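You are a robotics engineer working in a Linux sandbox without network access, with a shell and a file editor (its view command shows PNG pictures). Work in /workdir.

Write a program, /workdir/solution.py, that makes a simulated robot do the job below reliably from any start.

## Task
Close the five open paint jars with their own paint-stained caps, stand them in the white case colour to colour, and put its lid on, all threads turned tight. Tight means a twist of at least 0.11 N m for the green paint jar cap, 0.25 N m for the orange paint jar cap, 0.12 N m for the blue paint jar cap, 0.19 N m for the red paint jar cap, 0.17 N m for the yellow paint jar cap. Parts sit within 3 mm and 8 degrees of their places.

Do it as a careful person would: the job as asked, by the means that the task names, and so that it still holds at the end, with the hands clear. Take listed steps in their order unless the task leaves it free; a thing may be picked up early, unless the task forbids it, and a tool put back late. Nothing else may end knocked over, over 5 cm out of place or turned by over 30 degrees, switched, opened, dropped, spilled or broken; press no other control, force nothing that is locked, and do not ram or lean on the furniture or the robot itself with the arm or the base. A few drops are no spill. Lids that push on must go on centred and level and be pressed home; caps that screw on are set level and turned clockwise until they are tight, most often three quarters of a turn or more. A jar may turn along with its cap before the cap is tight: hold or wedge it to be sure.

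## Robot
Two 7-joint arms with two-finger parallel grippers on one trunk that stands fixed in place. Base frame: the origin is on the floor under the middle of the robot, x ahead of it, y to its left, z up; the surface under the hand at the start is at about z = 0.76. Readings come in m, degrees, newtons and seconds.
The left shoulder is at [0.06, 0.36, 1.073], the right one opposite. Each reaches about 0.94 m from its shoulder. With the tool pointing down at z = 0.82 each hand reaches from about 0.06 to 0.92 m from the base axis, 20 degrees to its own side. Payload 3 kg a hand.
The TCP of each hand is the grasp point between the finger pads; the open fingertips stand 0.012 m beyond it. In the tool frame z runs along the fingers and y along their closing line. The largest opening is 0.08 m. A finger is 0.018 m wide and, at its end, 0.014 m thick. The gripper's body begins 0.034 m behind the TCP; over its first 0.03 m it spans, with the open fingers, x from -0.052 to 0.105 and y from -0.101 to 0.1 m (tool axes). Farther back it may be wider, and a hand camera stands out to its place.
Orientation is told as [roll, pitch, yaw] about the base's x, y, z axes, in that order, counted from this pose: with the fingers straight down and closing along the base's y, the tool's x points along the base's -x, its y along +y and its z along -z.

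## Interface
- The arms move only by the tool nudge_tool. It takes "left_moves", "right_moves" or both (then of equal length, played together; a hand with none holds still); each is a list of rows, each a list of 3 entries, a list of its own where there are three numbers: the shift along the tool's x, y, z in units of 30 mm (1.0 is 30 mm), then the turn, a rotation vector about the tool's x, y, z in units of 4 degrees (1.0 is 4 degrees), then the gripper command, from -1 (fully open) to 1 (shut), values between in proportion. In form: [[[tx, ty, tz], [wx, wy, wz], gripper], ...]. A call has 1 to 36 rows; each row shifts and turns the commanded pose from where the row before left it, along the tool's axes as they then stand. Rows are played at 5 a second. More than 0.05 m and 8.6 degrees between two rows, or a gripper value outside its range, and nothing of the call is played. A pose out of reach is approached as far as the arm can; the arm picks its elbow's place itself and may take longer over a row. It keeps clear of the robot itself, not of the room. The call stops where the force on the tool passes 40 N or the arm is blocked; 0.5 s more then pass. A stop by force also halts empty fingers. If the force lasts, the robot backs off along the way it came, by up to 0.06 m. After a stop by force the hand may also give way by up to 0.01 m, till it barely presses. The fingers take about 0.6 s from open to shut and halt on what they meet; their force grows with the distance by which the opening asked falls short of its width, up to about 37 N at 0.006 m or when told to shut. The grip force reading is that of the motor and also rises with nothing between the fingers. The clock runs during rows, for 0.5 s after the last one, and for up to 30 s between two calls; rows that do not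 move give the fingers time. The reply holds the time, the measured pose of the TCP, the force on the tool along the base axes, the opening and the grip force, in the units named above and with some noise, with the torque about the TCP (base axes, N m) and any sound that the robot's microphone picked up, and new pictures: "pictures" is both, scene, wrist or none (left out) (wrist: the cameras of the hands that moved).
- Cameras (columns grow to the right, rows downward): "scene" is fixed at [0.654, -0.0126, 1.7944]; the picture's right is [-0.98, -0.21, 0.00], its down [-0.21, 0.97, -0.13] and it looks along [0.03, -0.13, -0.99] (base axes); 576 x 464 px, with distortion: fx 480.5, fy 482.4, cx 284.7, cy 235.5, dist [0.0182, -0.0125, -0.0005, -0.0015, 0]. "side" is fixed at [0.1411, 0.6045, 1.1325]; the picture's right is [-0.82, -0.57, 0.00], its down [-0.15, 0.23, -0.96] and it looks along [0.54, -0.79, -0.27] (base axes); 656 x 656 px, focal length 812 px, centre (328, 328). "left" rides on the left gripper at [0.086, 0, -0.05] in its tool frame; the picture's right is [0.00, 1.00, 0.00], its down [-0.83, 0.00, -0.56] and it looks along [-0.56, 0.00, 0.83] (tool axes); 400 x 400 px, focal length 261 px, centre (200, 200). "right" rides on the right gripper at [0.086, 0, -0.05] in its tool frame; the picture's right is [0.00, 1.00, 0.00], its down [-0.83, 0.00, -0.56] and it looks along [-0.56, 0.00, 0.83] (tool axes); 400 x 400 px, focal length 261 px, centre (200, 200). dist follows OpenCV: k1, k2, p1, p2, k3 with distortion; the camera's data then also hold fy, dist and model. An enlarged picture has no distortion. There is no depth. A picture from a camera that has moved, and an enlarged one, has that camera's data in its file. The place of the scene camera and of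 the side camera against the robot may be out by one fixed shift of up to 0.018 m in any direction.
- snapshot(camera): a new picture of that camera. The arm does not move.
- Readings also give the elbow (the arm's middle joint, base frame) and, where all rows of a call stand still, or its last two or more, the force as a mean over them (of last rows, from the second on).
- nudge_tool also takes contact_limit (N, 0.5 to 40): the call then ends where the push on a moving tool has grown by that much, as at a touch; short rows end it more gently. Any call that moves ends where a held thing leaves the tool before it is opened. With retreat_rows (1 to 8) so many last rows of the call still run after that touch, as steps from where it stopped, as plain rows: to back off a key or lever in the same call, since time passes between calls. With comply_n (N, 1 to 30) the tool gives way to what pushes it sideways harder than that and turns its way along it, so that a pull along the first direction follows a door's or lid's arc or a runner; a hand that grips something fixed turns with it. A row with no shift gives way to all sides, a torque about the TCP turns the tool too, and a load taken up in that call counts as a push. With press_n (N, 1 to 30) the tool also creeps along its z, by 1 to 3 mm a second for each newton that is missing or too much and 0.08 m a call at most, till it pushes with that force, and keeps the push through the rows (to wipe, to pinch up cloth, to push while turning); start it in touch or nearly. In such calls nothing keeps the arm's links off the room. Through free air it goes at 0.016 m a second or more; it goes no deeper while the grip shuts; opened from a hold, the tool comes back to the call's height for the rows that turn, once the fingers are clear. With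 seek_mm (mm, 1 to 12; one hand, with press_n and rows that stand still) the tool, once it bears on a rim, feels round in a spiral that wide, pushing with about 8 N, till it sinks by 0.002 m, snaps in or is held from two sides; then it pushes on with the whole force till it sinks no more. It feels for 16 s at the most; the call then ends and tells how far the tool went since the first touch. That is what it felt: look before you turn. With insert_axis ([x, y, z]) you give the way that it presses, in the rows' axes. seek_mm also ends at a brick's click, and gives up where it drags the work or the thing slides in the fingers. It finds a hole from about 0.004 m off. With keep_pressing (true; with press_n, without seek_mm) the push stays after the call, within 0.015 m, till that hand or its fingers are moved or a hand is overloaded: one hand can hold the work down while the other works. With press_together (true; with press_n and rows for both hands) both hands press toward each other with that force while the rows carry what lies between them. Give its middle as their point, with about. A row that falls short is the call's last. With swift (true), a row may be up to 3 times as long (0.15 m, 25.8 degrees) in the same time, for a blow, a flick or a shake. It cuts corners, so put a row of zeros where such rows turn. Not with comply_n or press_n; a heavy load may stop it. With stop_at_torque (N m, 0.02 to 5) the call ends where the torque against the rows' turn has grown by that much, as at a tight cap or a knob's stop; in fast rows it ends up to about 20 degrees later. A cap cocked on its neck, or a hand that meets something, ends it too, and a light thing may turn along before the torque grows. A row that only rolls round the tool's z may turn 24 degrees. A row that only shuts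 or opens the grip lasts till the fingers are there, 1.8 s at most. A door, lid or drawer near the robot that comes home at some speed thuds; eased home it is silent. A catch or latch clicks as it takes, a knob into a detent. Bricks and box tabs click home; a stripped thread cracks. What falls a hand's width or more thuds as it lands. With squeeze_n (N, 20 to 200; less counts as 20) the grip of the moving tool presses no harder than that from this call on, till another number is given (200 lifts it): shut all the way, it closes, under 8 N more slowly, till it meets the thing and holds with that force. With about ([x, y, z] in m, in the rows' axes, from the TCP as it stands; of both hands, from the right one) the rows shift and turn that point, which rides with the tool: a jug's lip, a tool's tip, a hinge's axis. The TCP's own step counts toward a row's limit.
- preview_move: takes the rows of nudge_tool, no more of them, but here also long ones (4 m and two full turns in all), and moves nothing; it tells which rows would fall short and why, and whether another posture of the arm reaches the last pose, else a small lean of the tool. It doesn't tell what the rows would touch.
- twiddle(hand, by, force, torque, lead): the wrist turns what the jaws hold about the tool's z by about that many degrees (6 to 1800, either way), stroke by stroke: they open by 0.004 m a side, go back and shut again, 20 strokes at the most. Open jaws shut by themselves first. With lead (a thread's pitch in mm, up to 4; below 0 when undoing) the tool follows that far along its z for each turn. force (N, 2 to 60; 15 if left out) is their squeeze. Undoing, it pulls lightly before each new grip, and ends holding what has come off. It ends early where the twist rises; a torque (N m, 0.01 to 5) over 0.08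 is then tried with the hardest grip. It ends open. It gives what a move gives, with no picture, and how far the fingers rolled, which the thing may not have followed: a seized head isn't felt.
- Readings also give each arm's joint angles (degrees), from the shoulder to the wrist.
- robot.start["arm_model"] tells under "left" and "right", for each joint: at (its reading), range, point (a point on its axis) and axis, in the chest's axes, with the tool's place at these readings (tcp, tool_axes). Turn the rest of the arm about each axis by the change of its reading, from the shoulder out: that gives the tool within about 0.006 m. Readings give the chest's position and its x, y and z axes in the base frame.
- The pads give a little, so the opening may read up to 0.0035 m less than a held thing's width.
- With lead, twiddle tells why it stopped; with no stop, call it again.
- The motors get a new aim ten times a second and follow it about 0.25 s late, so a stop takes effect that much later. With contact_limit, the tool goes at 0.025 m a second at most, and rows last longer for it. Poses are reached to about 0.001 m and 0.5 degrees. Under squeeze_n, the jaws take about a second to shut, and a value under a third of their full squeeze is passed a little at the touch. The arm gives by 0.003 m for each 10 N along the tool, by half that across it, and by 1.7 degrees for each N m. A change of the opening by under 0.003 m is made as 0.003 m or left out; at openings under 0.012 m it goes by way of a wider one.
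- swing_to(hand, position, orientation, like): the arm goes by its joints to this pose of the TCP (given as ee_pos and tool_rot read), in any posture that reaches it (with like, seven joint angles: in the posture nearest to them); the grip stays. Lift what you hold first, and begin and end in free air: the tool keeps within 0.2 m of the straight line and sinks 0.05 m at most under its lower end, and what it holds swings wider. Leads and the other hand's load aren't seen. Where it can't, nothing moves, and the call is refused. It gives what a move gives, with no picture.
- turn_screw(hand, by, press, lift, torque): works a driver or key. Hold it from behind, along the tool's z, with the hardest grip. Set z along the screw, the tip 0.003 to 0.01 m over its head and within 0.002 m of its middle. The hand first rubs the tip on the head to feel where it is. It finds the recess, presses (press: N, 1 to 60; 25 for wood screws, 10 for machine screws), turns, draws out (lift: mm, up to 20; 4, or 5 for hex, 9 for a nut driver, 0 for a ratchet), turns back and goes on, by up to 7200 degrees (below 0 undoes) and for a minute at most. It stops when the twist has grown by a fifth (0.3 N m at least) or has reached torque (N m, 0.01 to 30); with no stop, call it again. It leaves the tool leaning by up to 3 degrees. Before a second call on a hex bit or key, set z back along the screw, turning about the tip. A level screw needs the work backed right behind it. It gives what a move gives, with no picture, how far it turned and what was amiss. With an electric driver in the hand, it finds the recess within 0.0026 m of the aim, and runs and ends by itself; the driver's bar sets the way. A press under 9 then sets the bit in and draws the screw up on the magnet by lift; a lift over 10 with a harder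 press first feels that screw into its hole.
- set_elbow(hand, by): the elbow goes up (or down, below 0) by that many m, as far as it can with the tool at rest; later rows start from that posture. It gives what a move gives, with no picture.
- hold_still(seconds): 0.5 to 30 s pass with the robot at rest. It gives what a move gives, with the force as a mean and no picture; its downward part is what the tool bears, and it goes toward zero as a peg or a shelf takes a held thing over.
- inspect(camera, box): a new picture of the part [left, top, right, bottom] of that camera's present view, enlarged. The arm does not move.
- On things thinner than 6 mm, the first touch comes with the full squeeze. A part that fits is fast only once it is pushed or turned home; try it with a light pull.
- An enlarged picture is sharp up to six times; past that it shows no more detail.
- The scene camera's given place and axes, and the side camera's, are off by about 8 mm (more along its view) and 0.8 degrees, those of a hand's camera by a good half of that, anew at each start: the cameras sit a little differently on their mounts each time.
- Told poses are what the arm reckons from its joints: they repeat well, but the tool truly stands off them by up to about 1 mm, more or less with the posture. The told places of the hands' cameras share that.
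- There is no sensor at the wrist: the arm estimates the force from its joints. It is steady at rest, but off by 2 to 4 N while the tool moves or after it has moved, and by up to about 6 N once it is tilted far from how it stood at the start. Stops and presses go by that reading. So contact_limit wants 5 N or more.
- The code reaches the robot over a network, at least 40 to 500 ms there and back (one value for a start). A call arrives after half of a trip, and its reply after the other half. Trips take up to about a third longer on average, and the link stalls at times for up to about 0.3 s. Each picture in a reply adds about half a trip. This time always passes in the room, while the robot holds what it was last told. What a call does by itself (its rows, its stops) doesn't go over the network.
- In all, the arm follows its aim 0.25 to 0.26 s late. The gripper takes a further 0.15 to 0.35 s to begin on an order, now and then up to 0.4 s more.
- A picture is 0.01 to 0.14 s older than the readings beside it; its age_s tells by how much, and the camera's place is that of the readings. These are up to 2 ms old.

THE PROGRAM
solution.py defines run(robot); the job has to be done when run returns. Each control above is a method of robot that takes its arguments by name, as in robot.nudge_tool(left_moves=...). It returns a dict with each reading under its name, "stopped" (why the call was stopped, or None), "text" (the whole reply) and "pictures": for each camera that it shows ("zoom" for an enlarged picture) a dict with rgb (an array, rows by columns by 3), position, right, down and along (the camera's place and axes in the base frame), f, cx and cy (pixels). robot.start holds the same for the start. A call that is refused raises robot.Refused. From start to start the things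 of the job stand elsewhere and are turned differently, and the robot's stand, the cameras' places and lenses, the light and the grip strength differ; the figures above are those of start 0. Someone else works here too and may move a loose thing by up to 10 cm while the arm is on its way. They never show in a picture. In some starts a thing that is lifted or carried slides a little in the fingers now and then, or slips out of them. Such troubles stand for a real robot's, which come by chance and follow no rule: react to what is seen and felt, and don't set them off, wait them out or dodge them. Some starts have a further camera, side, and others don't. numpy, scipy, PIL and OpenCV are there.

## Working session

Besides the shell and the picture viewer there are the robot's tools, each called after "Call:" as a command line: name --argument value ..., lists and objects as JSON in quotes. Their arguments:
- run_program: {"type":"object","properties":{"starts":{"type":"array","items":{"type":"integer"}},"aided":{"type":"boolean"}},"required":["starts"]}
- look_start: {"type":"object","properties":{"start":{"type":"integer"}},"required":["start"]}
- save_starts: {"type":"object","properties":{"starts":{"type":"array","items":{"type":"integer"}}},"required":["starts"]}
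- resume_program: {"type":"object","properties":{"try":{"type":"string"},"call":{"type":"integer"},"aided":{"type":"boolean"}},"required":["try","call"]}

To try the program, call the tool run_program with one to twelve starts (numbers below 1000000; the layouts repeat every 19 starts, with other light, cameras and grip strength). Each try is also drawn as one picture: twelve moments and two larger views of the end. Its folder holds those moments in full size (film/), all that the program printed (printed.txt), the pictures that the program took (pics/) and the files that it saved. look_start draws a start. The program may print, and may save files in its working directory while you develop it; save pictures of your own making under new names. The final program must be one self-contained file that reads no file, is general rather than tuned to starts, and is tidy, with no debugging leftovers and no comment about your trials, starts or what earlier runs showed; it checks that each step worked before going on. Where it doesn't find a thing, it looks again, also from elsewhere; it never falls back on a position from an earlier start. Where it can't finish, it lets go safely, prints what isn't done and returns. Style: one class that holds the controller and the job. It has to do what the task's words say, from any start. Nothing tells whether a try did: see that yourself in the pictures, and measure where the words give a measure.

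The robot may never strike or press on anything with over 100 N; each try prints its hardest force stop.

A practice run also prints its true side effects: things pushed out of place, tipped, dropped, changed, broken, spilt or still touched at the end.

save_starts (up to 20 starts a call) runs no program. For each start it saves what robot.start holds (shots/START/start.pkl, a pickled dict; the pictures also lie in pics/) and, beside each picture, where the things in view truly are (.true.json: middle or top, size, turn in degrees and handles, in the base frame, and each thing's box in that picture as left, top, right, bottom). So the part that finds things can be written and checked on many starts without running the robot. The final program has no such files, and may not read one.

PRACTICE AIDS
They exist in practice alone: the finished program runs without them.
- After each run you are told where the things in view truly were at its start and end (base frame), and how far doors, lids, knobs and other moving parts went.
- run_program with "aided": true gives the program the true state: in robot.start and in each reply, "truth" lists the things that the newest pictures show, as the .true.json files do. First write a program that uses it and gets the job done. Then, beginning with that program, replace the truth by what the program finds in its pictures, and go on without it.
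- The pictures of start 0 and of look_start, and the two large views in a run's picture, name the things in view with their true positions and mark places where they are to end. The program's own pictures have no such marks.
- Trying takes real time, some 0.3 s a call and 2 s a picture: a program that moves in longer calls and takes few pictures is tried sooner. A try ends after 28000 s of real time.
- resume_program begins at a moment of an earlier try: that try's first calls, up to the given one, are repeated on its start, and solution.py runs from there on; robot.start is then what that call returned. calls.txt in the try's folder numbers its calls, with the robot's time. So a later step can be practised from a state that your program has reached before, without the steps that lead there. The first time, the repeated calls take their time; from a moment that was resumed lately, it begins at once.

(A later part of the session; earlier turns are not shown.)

```bash
cd /workdir; sed -n 480,960p dev/job.py
```

```text
        angle = np.radians(tilt)
        forward = down(yaw)[:, 0]
        return (0.0025 + 0.012 * np.cos(angle) + 0.009 * np.sin(angle)) * UP - 0.004 * np.sin(angle) * forward

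    def cap_grips(self, cap, field):
        """Ways to take a cap: yaw, tilt, a penalty for earlier tries, room to fixed things and to each other cap."""
        hand_points = np.vstack([finger_points(2 * CAP_RADIUS[cap.colour] + 0.006), body_points()])
        body = hand_points[:, 2] < -0.033
        ways = []
        for yaw, tilt in itertools.product(range(-90, 221, 10), range(0, 41 if cap.kind == "cap, mouth up" else 1, 5)):
            p = cap.p + self.cap_grip(tilt, yaw)
            if self.posture("right", p, yaw, tilt) is not None:
                points = p + hand_points @ down(yaw, tilt).T
                tried = sum(colour == cap.colour and abs(yaw - a) < 15 and abs(tilt - b) < 8
                            for colour, a, b in self.grips_tried)
                room = min(field(points).min(), points[body, 2].min() - TABLE - 0.008,
                           0.012 - 2e-5 * abs(tilt - 15) - 2e-6 * abs(yaw - 90),
                           *[2 * gap(points, thing).min() for thing in self.known(*self.caps.values())])
                rooms = {other.colour: 2 * gap(points, other).min() for other in self.caps.values() if other is not cap}
                ways.append((yaw, tilt, 0.003 * tried, room, rooms))
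        return ways

    def plan_cap(self, colours):
        """The cap to take next, with the yaw and tilt for it, so that the tightest grip of all has the most room."""
        caps = [cap for cap in self.caps.values() if distance(cap.p, self.caps[colours[0]].p) < 0.12]
        field = self.study(caps)
        ways = {cap.colour: self.cap_grips(cap, field) for cap in caps if cap.colour in colours}
        plans = []
        for order in itertools.permutations(colour for colour in ways if ways[colour]):
            best = [max((min([room] + [rooms[other] for other in rooms if other not in order[:i]]) - doubt, yaw, tilt)
                        for yaw, tilt, doubt, room, rooms in ways[colour]) for i, colour in enumerate(order)]
            if best:
                plans.append((sorted(room for room, _, _ in best), order[0], *best[0][1:]))
        if not plans:
            raise RuntimeError("the caps that are left are out of reach")
        self.grips_tried.append(max(plans)[1:])
        return self.grips_tried[-1]

    def plan_grip(self, thing, height, wish=90):
        """The hand, the offset from its foot and the yaw with which a jar or cap is best taken at that height."""
        for hand in ("right", "left"):
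            options = []
            for yaw, offset in grips(thing, height):
                if self.posture(hand, thing.p + offset, yaw) is not None:
                    fingers = thing.p + offset + finger_points(breadth(thing, yaw) + 0.014) @ down(yaw).T
                    room = min(0.012, *[gap(fingers, other).min() for other in self.known(thing)])
                    blocked = sum(other is thing and abs(wrap(yaw - a, 180)) < 15 for other, a in self.grips_blocked)
                    options.append((room - 0.004 * blocked - 1e-5 * abs(wrap(yaw + SIDE[hand] * wish)), yaw, offset))
            if options:
                _, yaw, offset = max(options, key=lambda option: option[0])
                return hand, offset, yaw
        raise RuntimeError(f"{name(thing)} is out of reach")

    # ------------------------------------------------------------ steps of the job

    def take(self, hand, thing, offset, yaw, tilt=0, opening=0.014, squeeze=HARD):
        """Take a jar or cap from above, with the tool at an offset from its foot."""
        size = breadth(thing, yaw)
        self.jaws(hand, size + opening)
        self.hover(hand, thing, offset + 0.046 * UP, yaw, tilt)
        p = thing.p + offset
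        self.move(hand, at(p, max(p[2] + 0.025, TABLE + 0.061)), down(yaw, tilt))
        if self.feel(hand, p, down(yaw, tilt)) > 0.003:
            self.grips_blocked.append((thing, yaw))
            raise RuntimeError(f"the fingers met something beside {name(thing)}")
        self.put_back[hand] = (p, yaw, tilt)
        self.clasp(hand, size, squeeze)
        self.hang = self.pose(hand)[0][2] - TABLE

    def set_down(self, hand, p, yaw, tilt=0):
        """Carry a load to a free place, stand it there and let go; a jar or cap goes low over the other parts."""
        height = p[2] + 0.06 if p[0] < 0.7 and self.width(hand) < 0.048 else CRUISE + 0.02
        above, floor = p + 0.052 * UP, at(p, TABLE + 0.007)
        self.travel(hand, above, yaw, tilt, height)
        if all(self.feel(hand, floor, down(yaw, tilt)) > p[2] - floor[2] + 0.008 for _ in range(2)):
            self.move(hand, above)
            self.taken.append(p)
            self.put_back[hand] = (at(self.spare_spot(hand), p[2] + 0.008), -90 * SIDE[hand], tilt)
            raise RuntimeError(f"something stands where the {hand} hand was to put its part")
        held = self.holds(hand)
        self.release(hand, 0.04)
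        if not held:
            raise RuntimeError(f"the {hand} hand has lost its part")

    def make_room(self, jar):
        """Stand a jar elsewhere if the right hand can't reach it or has no room to turn round it."""
        p = jar.p + 0.044 * UP
        circle = p + arc(CAP_RADIUS[jar.colour] + 0.014, -0.012)[:, :3]
        if (self.posture("right", p + 0.06 * UP, self.bearing("right", p) + 180) is not None
                and all(gap(circle, other).min() > 0 for other in self.known(jar))):
            return
        hand, offset, yaw = self.plan_grip(jar, 0.022 if jar.kind == "open jar" else 0.04)
        self.park(OTHER[hand])
        spot = self.spare_spot(hand)
        self.take(hand, jar, offset, yaw)
        jar.p = spot
        self.put_back[hand] = (spot + offset, -90 * SIDE[hand], 0)
        self.set_down(hand, *self.put_back[hand])
        self.park(hand)

    def hand_over(self, thing, top, R, retreat, yaw):
        """Let the left hand, with the axes R, take a thing by its top and stand it in its place with that yaw."""
        size, place = breadth(thing, yaw), thing.p + (model(thing).height + 0.002) * UP
        self.move("left", top - 0.02 * R[:, 2], R)
        if self.feel("left", top - 0.002 * R[:, 2], R) > 0.003:
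            raise RuntimeError(f"the left hand met something beside {name(thing)}")
        self.clasp("left", size, GENTLE)
        self.jaws("right", size + 0.014)
        self.put_back["left"] = (place, yaw, 0)
        self.move("right", self.pose("right")[0] + retreat)
        self.park("right")
        self.swing_upright("left", place + 0.126 * UP, yaw)
        self.set_down("left", *self.put_back["left"])
        self.park("left")

    def stand_up(self, jar):
        """Pass a jar that lies on its side from the right hand to the left, which stands it on the table.

        If it can't be taken with its cap pointing away from the right hand's camera, it is first laid elsewhere."""
        station, meeting = self.station(jar)
        hand, offset, yaw = self.plan_grip(jar, 0.015, heading(jar.R))
        self.park(OTHER[hand])
        self.take(hand, jar, offset, yaw)
        turned, laying = wrap(yaw - heading(jar.R)), -45 * SIDE[hand]
        offset = offset @ jar.R
        jar.p, jar.R = station, turn("z", laying - turned)
        self.put_back[hand] = (station + jar.R @ offset, laying, 0)
        if hand == "left" or abs(turned) > 45:
            self.set_down(hand, *self.put_back[hand])
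            return
        self.travel("right", meeting, 90)
        top = meeting + [0, CLOSED_HEIGHT / 2 - offset[0], 0]
        self.jaws("left", 2 * CAP_RADIUS[jar.colour] + 0.014)
        self.swing("left", top + [0, 0.1, 0.05], LEVEL["left"], LEVEL_JOINTS["left"])
        if not self.holds("right"):
            raise RuntimeError(f"the {jar.colour} jar has left the fingers")
        jar.kind, jar.R = "closed jar", np.eye(3)
        self.hand_over(jar, top, LEVEL["left"], [0, -0.04, 0.04], -90)

    def set_upright(self, jar):
        for _ in range(3):
            if jar.kind == "lying jar":
                self.stand_up(jar)
        if jar.kind == "lying jar":
            raise RuntimeError(f"the {jar.colour} jar still lies on its side")

    def turn_over(self, cap, yaw, tilt):
        """Pass a cap that lies mouth up from the right hand to the left, which lays it mouth down."""
        size, (station, meeting) = 2 * CAP_RADIUS[cap.colour], self.station(cap)
        offset = self.cap_grip(tilt, yaw)
        self.take("right", cap, offset, yaw, tilt, 0.007, GENTLE)
        top = -offset @ down(yaw, tilt)
        self.travel("right", meeting + [0.05, -0.12, 0.015], 90, min(tilt, 20))
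        cap.p = station
        self.put_back["right"] = (station + self.cap_grip(tilt, 90), 90, tilt)

        offering, taking = turn("x", 90) @ down(90, tilt), turn("x", -90) @ TOOL_DOWN
        self.swing("right", meeting - offering @ top + 0.03 * UP, offering, LEVEL_JOINTS["right"])
        self.move("right", meeting - offering @ top, offering)
        self.jaws("left", size + 0.014)
        self.swing("left", meeting + [0, 0.075, 0.05], taking, [8, 17, 25, 152, 121, 78, -83])
        self.move("left", meeting + [0, 0.034, 0], taking)
        if not self.holds("right"):
            raise RuntimeError(f"the {cap.colour} cap has left the fingers")
        axes = turn("x", -90)
        cap.kind = "cap"
        top, seen = self.measure_aloft("left", cap, meeting, axes, [0.002, 0.003, 0.004, 6, 0, 1.5], np.eye(3))
        self.hand_over(cap, top, seen @ axes.T @ taking, [0, -0.07, 0], 0)

    def screw_on(self, jar, cap, yaw):
        """Set the cap on its jar, or take it where it sits there, and turn it most of the way home."""
        start = self.bearing("right", jar.p) + 180
        if cap is None:
            self.take("right", jar, (CLOSED_HEIGHT + 0.002) * UP, start)
        else:
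            self.take("right", cap, self.cap_grip(0, 0) - 0.001 * UP, yaw)
            self.hover("right", jar, 0.085 * UP, start, height=TABLE + 0.085)
            p = jar.p + (CLOSED_HEIGHT - CAP_HEIGHT + THREAD_PITCH) * UP - self.check_load("right", cap)
            self.move("right", p + 0.02 * UP, down(start))
            self.put_back["right"] = (at(cap.p, p[2]), yaw, 0)  # from now on the jar may hang on the cap
            if not self.lower("right", p, down(start)):
                raise RuntimeError(f"the {jar.colour} cap did not go onto its jar")
            jar.kind = "closed jar"
            del self.caps[jar.colour]
        self.nudge("right", [([0, 0, 0], [0, 0, 12])] * 23, press_n=15)
        p, (yaw, _) = self.pose("right")[0], self.angles("right")
        jar.p, self.hang = at(p, TABLE), p[2] - TABLE
        self.put_back["right"] = (p, yaw, 0)

    def tighten(self, jar):
        """Hold the jar in the left hand and turn its cap until the twist, felt as that wrist's give, stays high."""
        home, size = self.put_back["right"][0], 2 * CAP_RADIUS[jar.colour]
        self.put_back["right"] = (home, 70, 0)
        self.travel("right", self.station()[1] + 0.033 * UP, 140, height=TABLE + 0.11)
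        waist = self.pose("right")[0] + self.check_load("right", jar) + 0.012 * UP
        self.jaws("left", 0.05)
        self.swing("left", waist + [0, 0.12, 0.07], LEVEL["left"], LEVEL_JOINTS["left"])
        self.move("left", waist + [0, 0.03, 0], LEVEL["left"])
        if self.feel("left", waist + [0, 0.001, 0], LEVEL["left"]) > 0.003:
            raise RuntimeError(f"the left hand met something beside the {jar.colour} jar")
        self.clasp("left", 0.03, HARD)
        rest = self.pose("left")[1]

        twists = []
        while len(twists) < 20 and jar.colour not in self.tight:
            if self.angles("right")[0] < 45:
                self.jaws("right", size + 0.008)
                self.nudge("right", [([0, 0, 0], [0, 0, -20])] * 5)
                self.clasp("right", size, HARD)
            self.nudge("right", [([0, 0, THREAD_PITCH / 72], [0, 0, 5])] * 5)
            twists.append(-(rest @ turn_between(rest, self.pose("left")[1]))[2] / WRIST_GIVE)
            wanted = max(0.3, 1.3 * TWIST[jar.colour]) if len(twists) < 14 else TWIST[jar.colour]
            if len(twists) > 4 and sum(twist > wanted for twist in twists[-3:]) >= 2:
                self.tight.add(jar.colour)

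        self.jaws("left", 0.05)
        self.move("left", waist + [0, 0.08, 0], LEVEL["left"])
        self.move("left", waist + [0, 0.16, 0.07], LEVEL["left"])
        self.park("left")
        self.set_down("right", *self.put_back["right"])
        if jar.colour not in self.tight:
            raise RuntimeError(f"the {jar.colour} cap did not come tight")

    def close_jar(self, colours):
        """Close the jar of one of these colours: one that has its cap on already, or the one whose cap lies best."""
        started = [colour for colour in colours if colour not in self.caps]
        colour, yaw, tilt = (started[0], 0, 0) if started else self.plan_cap(colours)
        jar, cap = self.jars[colour], self.caps.get(colour)
        self.handled = [jar]
        self.set_upright(jar)
        self.make_room(jar)
        if cap is not None and cap.kind == "cap, mouth up":
            self.handled = [cap]
            self.turn_over(cap, yaw, tilt)
            yaw = self.plan_grip(cap, CAP_HEIGHT, 150)[2]
        self.handled = [jar] if cap is None else [jar, cap]
        self.screw_on(jar, cap, yaw)
        self.tighten(jar)

    def read_case(self):
        """Measure the case; see by the rings which colour goes into which well, and which jars stand in theirs."""
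        case = self.case
        self.park("left")
        self.jaws("right", 0.08)
        yaw = heading(case.R) % 180
        self.aim("right", case.p + 0.018 * UP, 0.22, [(yaw - 90, 20), (yaw + 90, 20), (yaw, 20)], 0.06)
        view = self.look("right", case.p + 0.018 * UP, 0.12)
        found = [seen for seen in sightings(view, case, 2, 0.45) if distance(seen.p, case.p) < 0.015]
        if not found:
            raise RuntimeError("the case is not where it was")
        case.p, case.R = found[0].p, same_way(found[0].R, case.R)
        if not self.wells:
            wells = [make_thing("well", p=case.p + x * case.R[:, 0], x=x, support=1) for x in WELLS]
            wells = sort_by_colour([altered(well, paint=paint_seen(view, well)) for well in wells])
            if len(wells) < len(WELLS):
                raise RuntimeError("the colours of the wells are not clear")
            self.wells = {colour: well.x for colour, well in wells.items()}
        for colour in self.tight & set(self.jars):
            cap = case.p + self.wells[colour] * case.R[:, 0] + (WELL_FLOOR + CLOSED_HEIGHT - CAP_HEIGHT) * UP
            outline = model(make_thing("cap", colour)).outline
            p, _, support = fit([view], outline, cap, np.eye(3), [0.002, 0.002, 0, 0, 0, 0], 1.3 * pixel_size(view))
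            if support > 0.45 and distance(p, cap) < 0.0035:
                case.filled[self.wells[colour]] = colour
                del self.jars[colour]

    def stow(self, jar):
        """Stand a closed jar in the well of its colour."""
        case = self.case
        self.handled = [jar]
        self.set_upright(jar)
        if self.plan_grip(jar, 0.04)[0] != "right":
            self.make_room(jar)
        self.take("right", jar, *self.plan_grip(jar, 0.04)[1:])
        self.handled = [case, jar]
        well = make_thing("well", jar.colour, case.p + self.wells[jar.colour] * case.R[:, 0])
        yaw = heading(case.R) % 180
        self.hover("right", well, 0.105 * UP, yaw, height=TABLE + 0.105)
        p = well.p + WELL_FLOOR * UP - self.check_load("right", jar)
        self.move("right", p + 0.03 * UP, down(yaw))
        if not self.lower("right", p, down(yaw), 0.004):
            raise RuntimeError(f"the {jar.colour} jar did not go into its well")
        self.release("right", 0.05)
        jar.p = well.p
        self.read_case()
        if jar.colour in self.jars:
            raise RuntimeError(f"the {jar.colour} jar does not stand in its well")

    def lid_hand(self, *boxes):
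        """The hand that reaches these places of the case and the lid; the other one is parked."""
        hand = "left" if all(self.posture("left", box.p + 0.1 * UP, -90) is not None for box in boxes) else "right"
        self.park(OTHER[hand])
        self.jaws(hand, 0.08)
        return hand

    def take_lid(self, hand, yaw, top=LID_HEIGHT):
        p = self.lid.p + (top - LID_HEIGHT + LID_GRIP) * UP
        self.travel(hand, p + 0.03 * UP, yaw)
        if self.feel(hand, p, down(yaw)) > 0.003:
            raise RuntimeError("the fingers met something beside the lid")
        self.put_back[hand] = (p, yaw, 0)
        self.clasp(hand, 0.054, GENTLE)

    def put_lid_on(self):
        case, lid = self.case, self.lid
        self.handled = [case]
        hand = self.lid_hand(case, lid)
        yaw = self.measure_box(hand, case, along(case, -90 * SIDE[hand]))
        self.take_lid(hand, self.measure_box(hand, lid, along(lid, (yaw - 90 * SIDE[hand]) / 2)))
        p = case.p + (LID_GRIP + LID_SEAT) * UP
        self.travel(hand, p + 0.055 * UP, yaw, height=p[2] + 0.065)
        if not (self.holds(hand) and self.lower(hand, p, down(yaw), stretch=2.5)):
            raise RuntimeError("the lid did not go onto the case")
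        self.nudge(hand, [([0, 0, 0], [0, 0, 0])] * 10, press_n=14)
        self.release(hand, 0.08)
        self.check_lid(hand, yaw)

    def feel_top(self, box):
        """The height of what lies over the middle of the case or the lid, by the touch of shut fingers."""
        hand = self.lid_hand(box)
        yaw = along(box, -90 * SIDE[hand])
        self.jaws(hand, 0)
        self.travel(hand, box.p + 0.11 * UP, yaw)
        top = 0.028 + self.feel(hand, box.p + 0.04 * UP, down(yaw))
        self.move(hand, box.p + 0.11 * UP)
        return top

    def turn_lid_over(self, home):
        """Pass a lid that lies mouth up from the right hand to the left, which lays it mouth down."""
        lid, meeting = self.lid, np.array([0.43, -0.03, TABLE + 0.22])
        self.park("left")
        self.jaws("right", 0.08)
        self.take_lid("right", self.measure_box("right", lid, along(lid, 90)))
        self.travel("right", meeting, 90)
        self.swing("right", meeting, LEVEL["right"], LEVEL_JOINTS["right"])
        top = meeting + [0, LID_GRIP, 0]
        self.jaws("left", 0.07)
        self.swing("left", top + [0, 0.1, 0.03], LEVEL["left"], LEVEL_JOINTS["left"])
        lid.p, lid.R = home.p, home.R
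        self.hand_over(lid, top, LEVEL["left"], [0, -0.07, 0], along(lid, -90))

    def recover_lid(self, home):
        """Find the lid after a mishap; if it lies on the case or mouth up, lay it mouth down in its first place."""
        lid = self.lid
        self.handled = []
        lid.p, lid.R = self.case.p, self.case.R
        top = self.feel_top(lid)
        if top < WELL_FLOOR + CLOSED_HEIGHT + 0.002:
            self.search(lid, ["lid"])
            top = self.feel_top(lid)
        if top < LID_HEIGHT - 0.008:
            self.turn_lid_over(home)
        elif top > LID_HEIGHT + 0.002:
            hand = self.lid_hand(lid, home)
            yaw = along(lid, -90 * SIDE[hand])
            self.take_lid(hand, yaw, top)
            lid.p, lid.R = home.p, home.R
            self.put_back[hand] = (lid.p + LID_GRIP * UP, along(lid, (yaw - 90 * SIDE[hand]) / 2), 0)
            self.set_down(hand, *self.put_back[hand])
            self.search(lid, ["lid"])

    def check_lid(self, hand, yaw):
        """Make sure that the lid sits level on the case, and over its middle."""
        case = self.case
        self.jaws(hand, 0.08)
        self.aim(hand, case.p + 0.02 * UP, 0.22, [(yaw + 90, 15), (yaw - 90, 15), (yaw + 90, 0), (yaw - 90, 0)])
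        seat = case.p + LID_SEAT * UP
        halves = [self.look(hand, seat + side * 0.06 * case.R[:, 0] + 0.03 * UP, 0.065) for side in (-1, 1)]
        spread = [0.003, 0.003, 0.003, 0, 2, 1.5]
        p, R, support = fit(halves, model(self.lid).close_up, seat, case.R, spread, 0.0005, case.R)
        if support < 0.3 or distance(p, seat) > 0.006 or p[2] > seat[2] + 0.005 or abs(R[2, 0]) > 0.04:
            raise RuntimeError("the lid does not sit on the case")
        self.lid_on = True

    # ------------------------------------------------------------ the whole job

    def clear_hands(self):
        """Stand what the hands hold on the table, and draw both arms back."""
        for hand in filter(self.holds, SIDE):
            self.jaws(hand, 0)
        if all(map(self.holds, SIDE)):
            self.jaws("left", self.width("left") + 0.02)
        for hand in sorted(SIDE, key=self.holds):
            p = self.pose(hand)[0]
            if self.holds(hand):
                place, yaw, tilt = self.put_back[hand]
                self.put_back[hand] = (at(self.spare_spot(hand), place[2]), -90 * SIDE[hand], tilt)  # should this fail
                if self.is_level(hand):
                    self.swing_upright(hand, at(p, CRUISE + 0.02), -45 * SIDE[hand])
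                self.set_down(hand, place, yaw, tilt)
            elif self.is_level(hand):
                self.jaws(hand, max(0.05, self.width(hand)))
                self.move(hand, p + [0, 0.08 * SIDE[hand], 0])
                self.move(hand, p + [0, 0.14 * SIDE[hand], 0.07])
            self.park(hand)

    def try_step(self, step, *args):
        """Do a step, and tell whether it worked."""
        try:
            step(*args)
            return True
        except (RuntimeError, self.robot.Refused) as mishap:
            print(f"{self.now['time']:.0f} s: {mishap}")
            return False

    def attempt(self, step, *args):
        """Do a step; after a mishap, clear the hands and find the things that it handled anew."""
        if any(map(self.holds, SIDE)):
            return False
        if self.try_step(step, *args):
            return True
        any(self.try_step(self.clear_hands) for _ in range(3))
        if not any(map(self.holds, SIDE)):
            for thing in self.handled:
                self.try_step(self.refind, thing)
        return False

    def refind(self, thing):
        colour = thing.colour
        if thing is self.caps.get(colour):
            self.search(thing, ["cap, mouth up", "cap"])
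        elif thing is self.jars.get(colour):
            self.search(thing, ["closed jar", "lying jar"] + ["open jar"] * (colour not in self.tight))
            if thing.kind != "open jar":
                self.caps.pop(colour, None)
            elif colour not in self.caps:
                self.caps[colour] = make_thing("cap", colour, thing.p)
                self.refind(self.caps[colour])
        elif thing is self.case:
            self.search(thing, ["case"])
            if self.jars:
                self.read_case()

    def close_jars(self):
        self.tries = {colour: 8 for colour in self.jars if colour in self.caps}
        while colours := [colour for colour, left in self.tries.items() if left > 0 and colour not in self.tight]:
            self.handled = []
            if not self.attempt(self.close_jar, colours):
                self.tries[next((thing.colour for thing in self.handled if thing.colour in colours), colours[0])] -= 1

    def stow_jars(self):
        """Fill the case from one end, so that no jar hides the next well from the hand's camera.

        A jar that gives trouble gets its turn again when the others are out of its way."""
        self.handled = [self.case]
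        if any(self.attempt(self.read_case) for _ in range(3)):
            toward_camera = np.sign(down(heading(self.case.R) % 180)[:, 0] @ self.case.R[:, 0])
            for colour in 3 * sorted(self.tight, key=lambda colour: toward_camera * self.wells[colour]):
                self.tries[colour] = 4
                while colour in self.jars and self.tries[colour] > 0 and not self.attempt(self.stow, self.jars[colour]):
                    self.tries[colour] -= 1

    def close_case(self):
        home = altered(self.lid)
        if not self.attempt(self.put_lid_on):
            any(self.attempt(self.recover_lid, home) and self.attempt(self.put_lid_on) for _ in range(5))

    def run(self):
        any(self.attempt(self.survey) for _ in range(2))
        self.close_jars()
        if self.case is not None:
            self.stow_jars()
        stowed = list(self.case.filled.values()) if self.case else []
        if len(stowed) == len(HUE) and self.lid is not None:
            self.close_case()
        any(self.try_step(self.clear_hands) for _ in range(3))
        undone = ([f"the {colour} jar is not closed tight" for colour in HUE if colour not in self.tight]
                  + [f"the {colour} jar is not in the case" for colour in HUE if colour not in stowed]
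                  + ["the lid is not on"] * (not self.lid_on))
        if undone:
            print("Not done: " + "; ".join(undone) + ".")
        else:
            print("Done: the jars are closed tight, in the case and under the lid.")


def run(robot):
    PaintJob(robot).run()
```

```bash
cd /workdir; cat dev/onc.py; echo ------; cat dev/o1.py; echo ------; cat dev/o2.py; echo -----; cat dev/g.py; echo ----; cat dev/dbg.py; ls runs | tail -20
```

```text
# ---- practice harness: drops a closed jar over the case, records views, fetches it with the truth
def _true(s, colour):
    s.robot.snapshot(camera='right')
    j, c = (np.array(_T[f'{colour} paint jar' + k]['centre']) for k in ('', ' cap'))
    axis = (c - j) / np.linalg.norm(c - j)
    return j - 0.019 * axis, axis, _T[f'{colour} paint jar']['tilt']
class Onc(Dbg):
    def run(s):
        s.survey()
        s.tries = {}
        while len(s.tight) < 3:
            s.handled = []
            s.attempt(s.close_jar, [c for c in s.jars if c not in s.tight])
        s.read_case()
        order = sorted(s.tight)
        for c in order[1:]: s.attempt(s.stow, s.jars[c])
        jar, case = s.jars[order[0]], s.case
        home = jar.p
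        rng = np.random.default_rng(int(abs(s.robot.start['left_ee_pos'][0]) * 1e4))
        yaw = heading(case.R) % 180
        for i in range(22):
            try:
                s.set_upright(jar)
                s.take("right", jar, *s.plan_grip(jar, 0.04)[1:])
                while True:
                    o = np.array([rng.uniform(-0.095, 0.095), rng.uniform(-0.024, 0.024), 0])
                    if all(abs(o[0] - x) > 0.024 for x in case.filled): break
                p = case.p + case.R @ o
                s.travel('right', p + 0.105 * UP, yaw, height=TABLE + 0.105)
                for g in (-0.3, -1.0): s.now = s.robot.nudge_tool(right_moves=[[[0, 0, 0], [0, 0, 0], g]])
                s.grip['right'] = -1.0
                s.aim("right", case.p + 0.03 * UP, 0.25, [(yaw - 90, 20), (yaw + 90, 20), (yaw, 20)], 0.06)
                foot, axis, tilt = _true(s, jar.colour)
                local = (foot - case.p) @ case.R
                print(i, 'drop', (o[:2] * 1000).round(), 'foot', (local * 1000).round(), 'axis', (axis @ case.R).round(2), 'tilt', tilt, end=' ')
                s.dropview(i, case.p + 0.03 * UP, 0.13)
                on = abs(local[0]) < 0.125 and abs(local[1]) < 0.05 and (foot + 0.02 * axis)[2] > TABLE + 0.0215
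                if on:
                    for att in ([(yaw - 90, 20), (yaw + 90, 20)], [(yaw, 20), (yaw - 180, 20), (yaw, 0)]):
                        if s.aim("right", foot + 0.03 * axis, 0.21, att, 0.06): s.dropview(i, foot + 0.03 * axis, 0.05)
                    lying = tilt > 55
                    grip = foot + (0.021 if lying else 0.036) * axis + (0.002 if lying else 0.004) * UP
                    gy = 90 + wrap(np.degrees(np.arctan2(axis[1], axis[0])) - 90, 180) if lying else yaw
                    s.jaws('right', 0.056)
                    s.travel('right', grip + 0.04 * UP, gy)
                    short = s.feel('right', grip, down(gy))
                    s.jaws('right', 0, squeeze_n=200)
                    print('short %.1f width %.1f' % (short * 1000, s.width('right') * 1000), end=' ')
                    z = s.pose('right')[0][2]
                    s.move('right', s.pose('right')[0] + 0.05 * UP)
                    s.put_back['right'] = (at(home, TABLE + 0.045), 90, 0)
                    s.set_down('right', *s.put_back['right'])
                    jar.p = home
                else:
                    jar.p = at(foot + 0.02 * axis, TABLE)
                s.search(jar, ['closed jar', 'lying jar'])
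                s.read_case()
                print('->', jar.kind, flush=True)
            except RuntimeError as e:
                print('ERR', e)
                any(s.try_step(s.clear_hands) for _ in range(3))
                if not s.try_step(s.search, jar, ['closed jar', 'lying jar']): break
            if jar.colour not in s.jars:
                s.jars[jar.colour] = jar; case.filled.pop(s.wells[jar.colour], None)
    def dropview(s, i, p, half):
        s.shoot('right', p, half)
        _shots[-1].update(i=i, case=vars(s.case).copy() | dict(filled=dict(s.case.filled)), half=half, colour=sorted(s.tight)[0], T={k: v for k, v in _T.items() if 'paint' in k})
def run(robot):
    j = _job[0] = Onc(_Spy(robot))
    try: j.run()
    finally: pickle.dump(dict(shots=[x for x in _shots if 'i' in x], camera={h: vars(c) for h, c in j.camera.items()}), open('data.pkl', 'wb'))
------
from g import *
def truth(d):
    j,c=(np.array(d['T'][d['colour']+' paint jar'+k]['centre']) for k in ('',' cap')); a=(c-j)/np.linalg.norm(c-j)
    return j-0.019*a,a
if __name__=='__main__':
    ims=[]
    for run,ids in (('038_start30016',(2,9,11,13,15)),('038_start30012',(1,2,6)),('038_start20006',(0,5,9,13))):
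        D=load(run)
        for i in ids: ims.append(cv2.resize([d for d in D if d['i']==i][0]['view']().rgb,(300,300)))
    cv2.imwrite('/workdir/dev/v.png',np.vstack([np.hstack(ims[k:k+4]) for k in (0,4,8)])[...,::-1])
------
from o1 import *
import time
def fitj(views,jar,foot,R,variant):
    r=CAP_RADIUS[jar.colour]; sh=model(altered(jar,kind='closed jar')); lift=np.r_[0,0,0.03,0,0,0]
    if variant==0: out=lambda eye: sh.outline(eye+lift[:3])-lift
    else: out=lambda eye: np.vstack(sh.parts+cap_side(eye+lift[:3],r,CLOSED_HEIGHT-CAP_HEIGHT)+[wall(eye+lift[:3],0.015,0.012,0.024)])-lift
    t=8 if R[2,2]<0.99 else 0
    p,R,s=fit(views,out,foot+0.03*R[:,2],R,[0.003,0.003,0.001 if t else 0,t,t,0],max(0.0004,1.3*pixel_size(views[0])))
    return p,R,s
if __name__=='__main__':
  for run in sys.argv[1:]:
    D=load(run)
    for i in sorted({d['i'] for d in D}):
        ds=[d for d in D if d['i']==i]; d=ds[0]; foot,a=truth(d); case=SimpleNamespace(**d['case']); jar=make_thing('closed jar',d['colour'])
        if len(ds)==1 and i%3: continue
        v=d['view'](); t0=time.process_time(); P=perches(v,case,jar); line=f'{run[-5:]} {i:2d} z{(foot[2]-TABLE)*1e3:3.0f} tilt{np.degrees(np.arccos(a[2])):3.0f} n{len(P)}'
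        for variant in (0,1):
            res=[fitj([v],jar,*p,variant) for p in P]
            res=[x for x in res if all(distance(x[0],case.p+w*case.R[:,0])>0.02 for w in case.filled)]
            err=[np.linalg.norm(p+0.006*R[:,2]-foot-0.036*a) for p,R,s in res]
            good=max([(x[2],e) for x,e in zip(res,err) if e<0.006],default=(0,0)); bad=max([(x[2],e) for x,e in zip(res,err) if e>=0.006],default=(0,0))
            line+=' | good %.2f (%.1f) bad %.2f (%2.0f)%s'%(good[0],good[1]*1e3,bad[0],bad[1]*1e3,' !' if bad[0]>good[0] else '  ')
        print(line,'%.0fs'%(time.process_time()-t0),flush=True)
-----
import sys,pickle,time,warnings; sys.path.insert(0,'/workdir/dev'); warnings.filterwarnings('ignore')
from sol import *
from show import sheet
np.set_printoptions(precision=2,suppress=True,linewidth=170)
def load(run):
    D=pickle.load(open(f'/workdir/runs/{run}/data.pkl','rb')); C={h:SimpleNamespace(**c) for h,c in D['camera'].items()}
    def mk(d):
        c=dict(d['cam']); c['rgb']=cv2.imdecode(c['rgb'],1); return make_view((c,d['p'],d['w']),C[d['h']])
    for d in D['shots']: d['view']=lambda d=d: mk(d)
    return D['shots']
def draw(view,thing,col=(0,255,0),im=None):
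    im=view.rgb.copy() if im is None else im
    sh=model(thing).outline((view.origin-thing.p)@thing.R); uv=project(view,thing.p+sh[:,:3]@thing.R.T)
    for u in uv: cv2.circle(im,(int(u[0]*8),int(u[1]*8)),5,col,-1,cv2.LINE_AA,3)
    return im
def old(n):
    D=pickle.load(open(f'/workdir/runs/012_start{n}/data.pkl','rb'))
    for d in D: d['cam']['rgb']=cv2.imdecode(d['cam']['rgb'],1)
    C={h:calibrate([d['cam'] for d in D if d['tag'][:2]=='S'+h[0]]) for h in SIDE}
    D=[d for d in D if d['h']!='scene']
    for d in D: d['view']=lambda d=d: make_view((d['cam'],d['p'],d['w']),C[d['h']])
    return D
----


# ---- debug tail
import re, pickle, time, traceback, sys, inspect as _insp
_log = open('log.txt', 'w'); _shots = []; _T = {}; _job = [None]
np.set_printoptions(precision=4, suppress=True, linewidth=200)
def L(*a): print('%6.1f' % _job[0].now['time'], *a, file=_log, flush=True)
def _where(n=4): return '<'.join(f.function for f in _insp.stack(0)[2:] if f.function not in ('w', '<lambda>', '<genexpr>', '<listcomp>', 'attempt', 'try_step', '_run_code', '_run_module_as_main', 'run', '<module>', 'look', 'nudge', 'follow', 'arrive'))[:70]
class _Spy:
    def __init__(s, r): s.r = r; s.start = r.start; s.Refused = r.Refused; s.n = 0
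    def __getattr__(s, name):
        def w(**kw):
            s.n += 1
            try: o = getattr(s.r, name)(**kw)
            except s.Refused as e: L('REFUSED', name, _where(), e); raise
            if name == 'set_elbow': L('ELBOW', _job[0].now[kw['hand'] + '_joint angles'], o[kw['hand'] + '_joint angles'], np.subtract(o[kw['hand'] + '_ee_pos'], _job[0].now[kw['hand'] + '_ee_pos']), o.get('stopped'), o['text'][:90].replace(chr(10), ' '))
            for x in o.get('truth') or []: _T[x['name']] = x
            if o.get('stopped') and 'changed by as much' not in o['stopped']: L('STOP', s.n, _where(), o['stopped'])
            m = re.search(r'[^\n]*(crack|thud|click|sound|heard|clatter)[^\n]*', o.get('text', ''), re.I)
            if m: L('SOUND', s.n, _where(), m.group(0)); print('SOUND', o.get('time'), m.group(0)[:80])
            return o
        return w
_fit = fit; _sup = []
def fit(views, outline, p, R, spread, grain=0.0004, frame=np.eye(3)):
    r = _fit(views, outline, p, R, spread, grain, frame)
    w = _insp.stack(0)[1].function
    if w == 'match' and _insp.stack(0)[2].function == 'measure': _sup.append(round(r[2], 2))
    if w not in ('match', 'read_case'): L('  fit', w, 'moved', ((r[0] - p) @ frame * 1000).round(1), 'turn', (Rotation.from_matrix(r[1] @ R.T).as_rotvec(degrees=True) @ frame).round(1), 'sup %.2f' % r[2])
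    return r
def _name(t): return f"{t.colour or ''} {t.kind} {t.p[:2].round(4)} {heading(t.R):.0f}"
class Dbg(PaintJob):
    def shoot(s, hand, point=None, half=None):
        shot = super().shoot(hand, point, half); c = dict(shot[0]); c['rgb'] = cv2.imencode('.png', c['rgb'])[1]
        _shots.append(dict(tag=_where(), h=hand, cam=c, p=shot[1], w=shot[2], t=s.now['time'], n=s.robot.n, T={k: v for k, v in _T.items() if 'paint' in k})); return shot
    def survey(s):
        t = time.process_time(); super().survey(); L('survey cpu %.0f' % (time.process_time() - t))
        for x in s.known(): L('  found', _name(x), round(heading(x.R)), '%.2f' % x.support, x.paint and np.round(x.paint, 2))
    def measure(s, hand, thing):
        p = thing.p; _sup.clear(); r = super().measure(hand, thing); L('  measure', _name(thing), ((thing.p - p) * 1000).round(1), _sup, '' if r else 'UNSEEN'); return r
    def scan(s, hand, spot, things, sought=None):
        n = s.robot.n; r = super().scan(hand, spot, things, sought)
        L('  scan', hand, spot[:2], 'zooms', s.robot.n - n - 4, [(x.kind[:8], x.p[:2].round(3).tolist(), round(x.support, 2), x.paint and round(x.paint[0])) for x in r])
        return r
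    def cap_grips(s, cap, field):
        r = super().cap_grips(cap, field); s.dbg_grips = {**getattr(s, 'dbg_grips', {}), cap.colour: r}; return r
    def feel(s, hand, p, R=None):
        r = super().feel(hand, p, R); L('  feel', _where()[:22], hand, 'short %.1f' % (r * 1000), s.pose(hand)[0], bool(s.now['stopped'])); return r
    def clasp(s, hand, size, squeeze):
        try: super().clasp(hand, size, squeeze)
        finally: L('  clasp', hand, size, s.width(hand), s.now[hand + '_grip_force'])
    def nudge(s, hand, rows, **o):
        r = super().nudge(hand, rows, **o)
        if _insp.stack(0)[1].function == 'tighten': R = s.pose('left')[1]; L('  twist yawR %.0f left %.2f' % (s.angles('right')[0], np.degrees(np.arctan2(R[1, 1], R[0, 1]))), s.now['right_wrist_force'])
        return r
    def plan_cap(s, colours):
        r = super().plan_cap(colours); g = [g for g in s.dbg_grips[r[0]] if g[:2] == r[1:]][0]
        L('plan', r, 'fixed %.1f caps %.1f' % (g[3] * 1000, 1000 * min([0.02, *g[4].values()])), [(c, k.kind[-2:], k.p[:2].round(3).tolist()) for c, k in s.caps.items()]); return r
    def check_load(s, hand, thing):
        r = super().check_load(hand, thing); L('  load', ((r + s.hang * UP) @ s.pose(hand)[1] * 1000).round(1)); return r
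    def try_step(s, step, *args):
        def w():
            try: step(*args)
            except Exception as e: L('MISHAP', s.robot.n, e, [f.name for f in traceback.extract_tb(e.__traceback__) if f.name != 'w'], s.now['left_joint angles'], s.now['right_joint angles']); raise
        return super().try_step(w)
for _n in ('turn_over', 'screw_on', 'tighten', 'stow', 'put_lid_on', 'search', 'make_room', 'read_case', 'stand_up', 'recover_lid', 'turn_lid_over'):
    def _mk(n):
        def w(s, *a, **k):
            L(n.upper(), 'call', s.robot.n, *[_name(x) if isinstance(x, SimpleNamespace) else x for x in a], s.now['right_joint angles']); return getattr(PaintJob, n)(s, *a, **k)
        return w
    setattr(Dbg, _n, _mk(_n))
def run(robot):
    j = _job[0] = Dbg(_Spy(robot))
    try: j.run()
    finally: pickle.dump(dict(shots=_shots, camera={h: vars(c) for h, c in j.camera.items()}), open('data.pkl', 'wb'))
034_start20009
034_start20010
034_start20011
035_start20002
036_start20002
037_start30006
037_start30007
037_start30008
037_start30009
037_start30010
037_start30011
037_start30012
037_start30013
037_start30014
037_start30015
037_start30016
037_start30017
038_start20006
038_start30012
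038_start30016
```

```bash
cd /workdir; for d in runs/024_* runs/034_* runs/037_*; do echo "== $d"; grep -v '^$' $d/printed.txt | cut -c1-140 | head -8; done 2>/dev/null | head -170
```

```text
== runs/024_start10011
Done: the jars are closed tight, in the case and under the lid.
== runs/024_start1002
915 s: the right hand was stopped: stopped in row 4 (right hand): the held thing left the tool; the commanded pose is now the measured one
1024 s: the green closed jar is not to be seen
1035 s: the green closed jar is not where it was
1125 s: the green closed jar is not to be seen
1136 s: the green closed jar is not where it was
1231 s: the green closed jar is not to be seen
1241 s: the green closed jar is not where it was
1335 s: the green closed jar is not to be seen
== runs/024_start101
Done: the jars are closed tight, in the case and under the lid.
== runs/024_start11012
Done: the jars are closed tight, in the case and under the lid.
== runs/024_start2003
Done: the jars are closed tight, in the case and under the lid.
== runs/024_start3004
Done: the jars are closed tight, in the case and under the lid.
== runs/024_start4005
968 s: the right hand was stopped: stopped in row 4 (right hand): the held thing left the tool; the commanded pose is now the measured one
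1132 s: the right hand was stopped: stopped in row 5 (right hand): the held thing left the tool; the commanded pose is now the measured one
1236 s: the blue closed jar is not to be seen
1247 s: the blue closed jar is not where it was
1341 s: the blue closed jar is not to be seen
1352 s: the blue closed jar is not where it was
1470 s: the blue closed jar is not where it was
1557 s: the blue closed jar is not to be seen
== runs/024_start5006
Done: the jars are closed tight, in the case and under the lid.
== runs/024_start6007
Done: the jars are closed tight, in the case and under the lid.
== runs/024_start7008
840 s: the right hand was stopped: stopped in row 5 (right hand): the held thing left the tool; the commanded pose is now the measured one
929 s: the red closed jar is not to be seen
937 s: the red closed jar is not where it was
1018 s: the red closed jar is not to be seen
1027 s: the red closed jar is not where it was
1106 s: the red closed jar is not to be seen
1116 s: the red closed jar is not where it was
1195 s: the red closed jar is not to be seen
== runs/024_start8009
Done: the jars are closed tight, in the case and under the lid.
== runs/024_start9010
Done: the jars are closed tight, in the case and under the lid.
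== runs/034_start20000
Done: the jars are closed tight, in the case and under the lid.
== runs/034_start20001
992 s: the right hand was stopped: stopped in row 4 (right hand): the held thing left the tool; the commanded pose is now the measured one
Done: the jars are closed tight, in the case and under the lid.
== runs/034_start20002
652 s: the green cap did not go onto its jar
1046 s: the right hand was stopped: stopped in row 5 (right hand): the held thing left the tool; the commanded pose is now the measured one
Done: the jars are closed tight, in the case and under the lid.
== runs/034_start20003
176 s: the fingers met something beside the orange cap
Done: the jars are closed tight, in the case and under the lid.
== runs/034_start20004
870 s: the left hand met something beside the blue jar
Done: the jars are closed tight, in the case and under the lid.
== runs/034_start20005
Done: the jars are closed tight, in the case and under the lid.
== runs/034_start20006
Done: the jars are closed tight, in the case and under the lid.
== runs/034_start20007
Done: the jars are closed tight, in the case and under the lid.
== runs/034_start20008
Done: the jars are closed tight, in the case and under the lid.
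== runs/034_start20009
Done: the jars are closed tight, in the case and under the lid.
== runs/034_start20010
Done: the jars are closed tight, in the case and under the lid.
== runs/034_start20011
Done: the jars are closed tight, in the case and under the lid.
== runs/037_start30006
290 s: the yellow cap did not go onto its jar
Done: the jars are closed tight, in the case and under the lid.
== runs/037_start30007
1072 s: the paint lid is not where it was
Done: the jars are closed tight, in the case and under the lid.
== runs/037_start30008
Done: the jars are closed tight, in the case and under the lid.
== runs/037_start30009
Done: the jars are closed tight, in the case and under the lid.
== runs/037_start30010
651 s: the left hand met something beside the orange jar
Done: the jars are closed tight, in the case and under the lid.
== runs/037_start30011
524 s: the left hand was stopped: stopped in row 4 (left hand): the force on the tool passed its limit at 73 N (the readings are from after 
604 s: the left hand was stopped: stopped in row 4 (left hand): the force on the tool passed its limit at 89 N (the readings are from after 
1206 s: the paint lid is not where it was
Done: the jars are closed tight, in the case and under the lid.
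== runs/037_start30012
Done: the jars are closed tight, in the case and under the lid.
== runs/037_start30013
Done: the jars are closed tight, in the case and under the lid.
== runs/037_start30014
Done: the jars are closed tight, in the case and under the lid.
== runs/037_start30015
Done: the jars are closed tight, in the case and under the lid.
== runs/037_start30016
910 s: the right hand was stopped: stopped in row 7 (right hand): the held thing left the tool; the commanded pose is now the measured one
1057 s: the orange closed jar is not to be seen
1158 s: the orange closed jar is not where it was
1298 s: the orange closed jar is not to be seen
1311 s: the orange closed jar is not where it was
1445 s: the orange closed jar is not to be seen
Not done: the orange jar is not in the case; the lid is not on.
== runs/037_start30017
Done: the jars are closed tight, in the case and under the lid.
```

```bash
cd /workdir/dev; cat top.py job.py > sol.py; python o1.py; cat ed.py
```

```text
class Ed:
    def __init__(s,f): s.f='/workdir/dev/'+f; s.s=open(s.f).read()
    def rep(s,a,b,n=1):
        assert s.s.count(a)==n or (n==0 and a in s.s),(s.s.count(a),a)
        s.s=s.s.replace(a,b)
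    def cut(s,a,b,new):
        i=s.s.index(a); j=s.s.index(b,i); s.s=s.s[:i]+new+s.s[j:]
    def save(s): open(s.f,'w').write(s.s)
```

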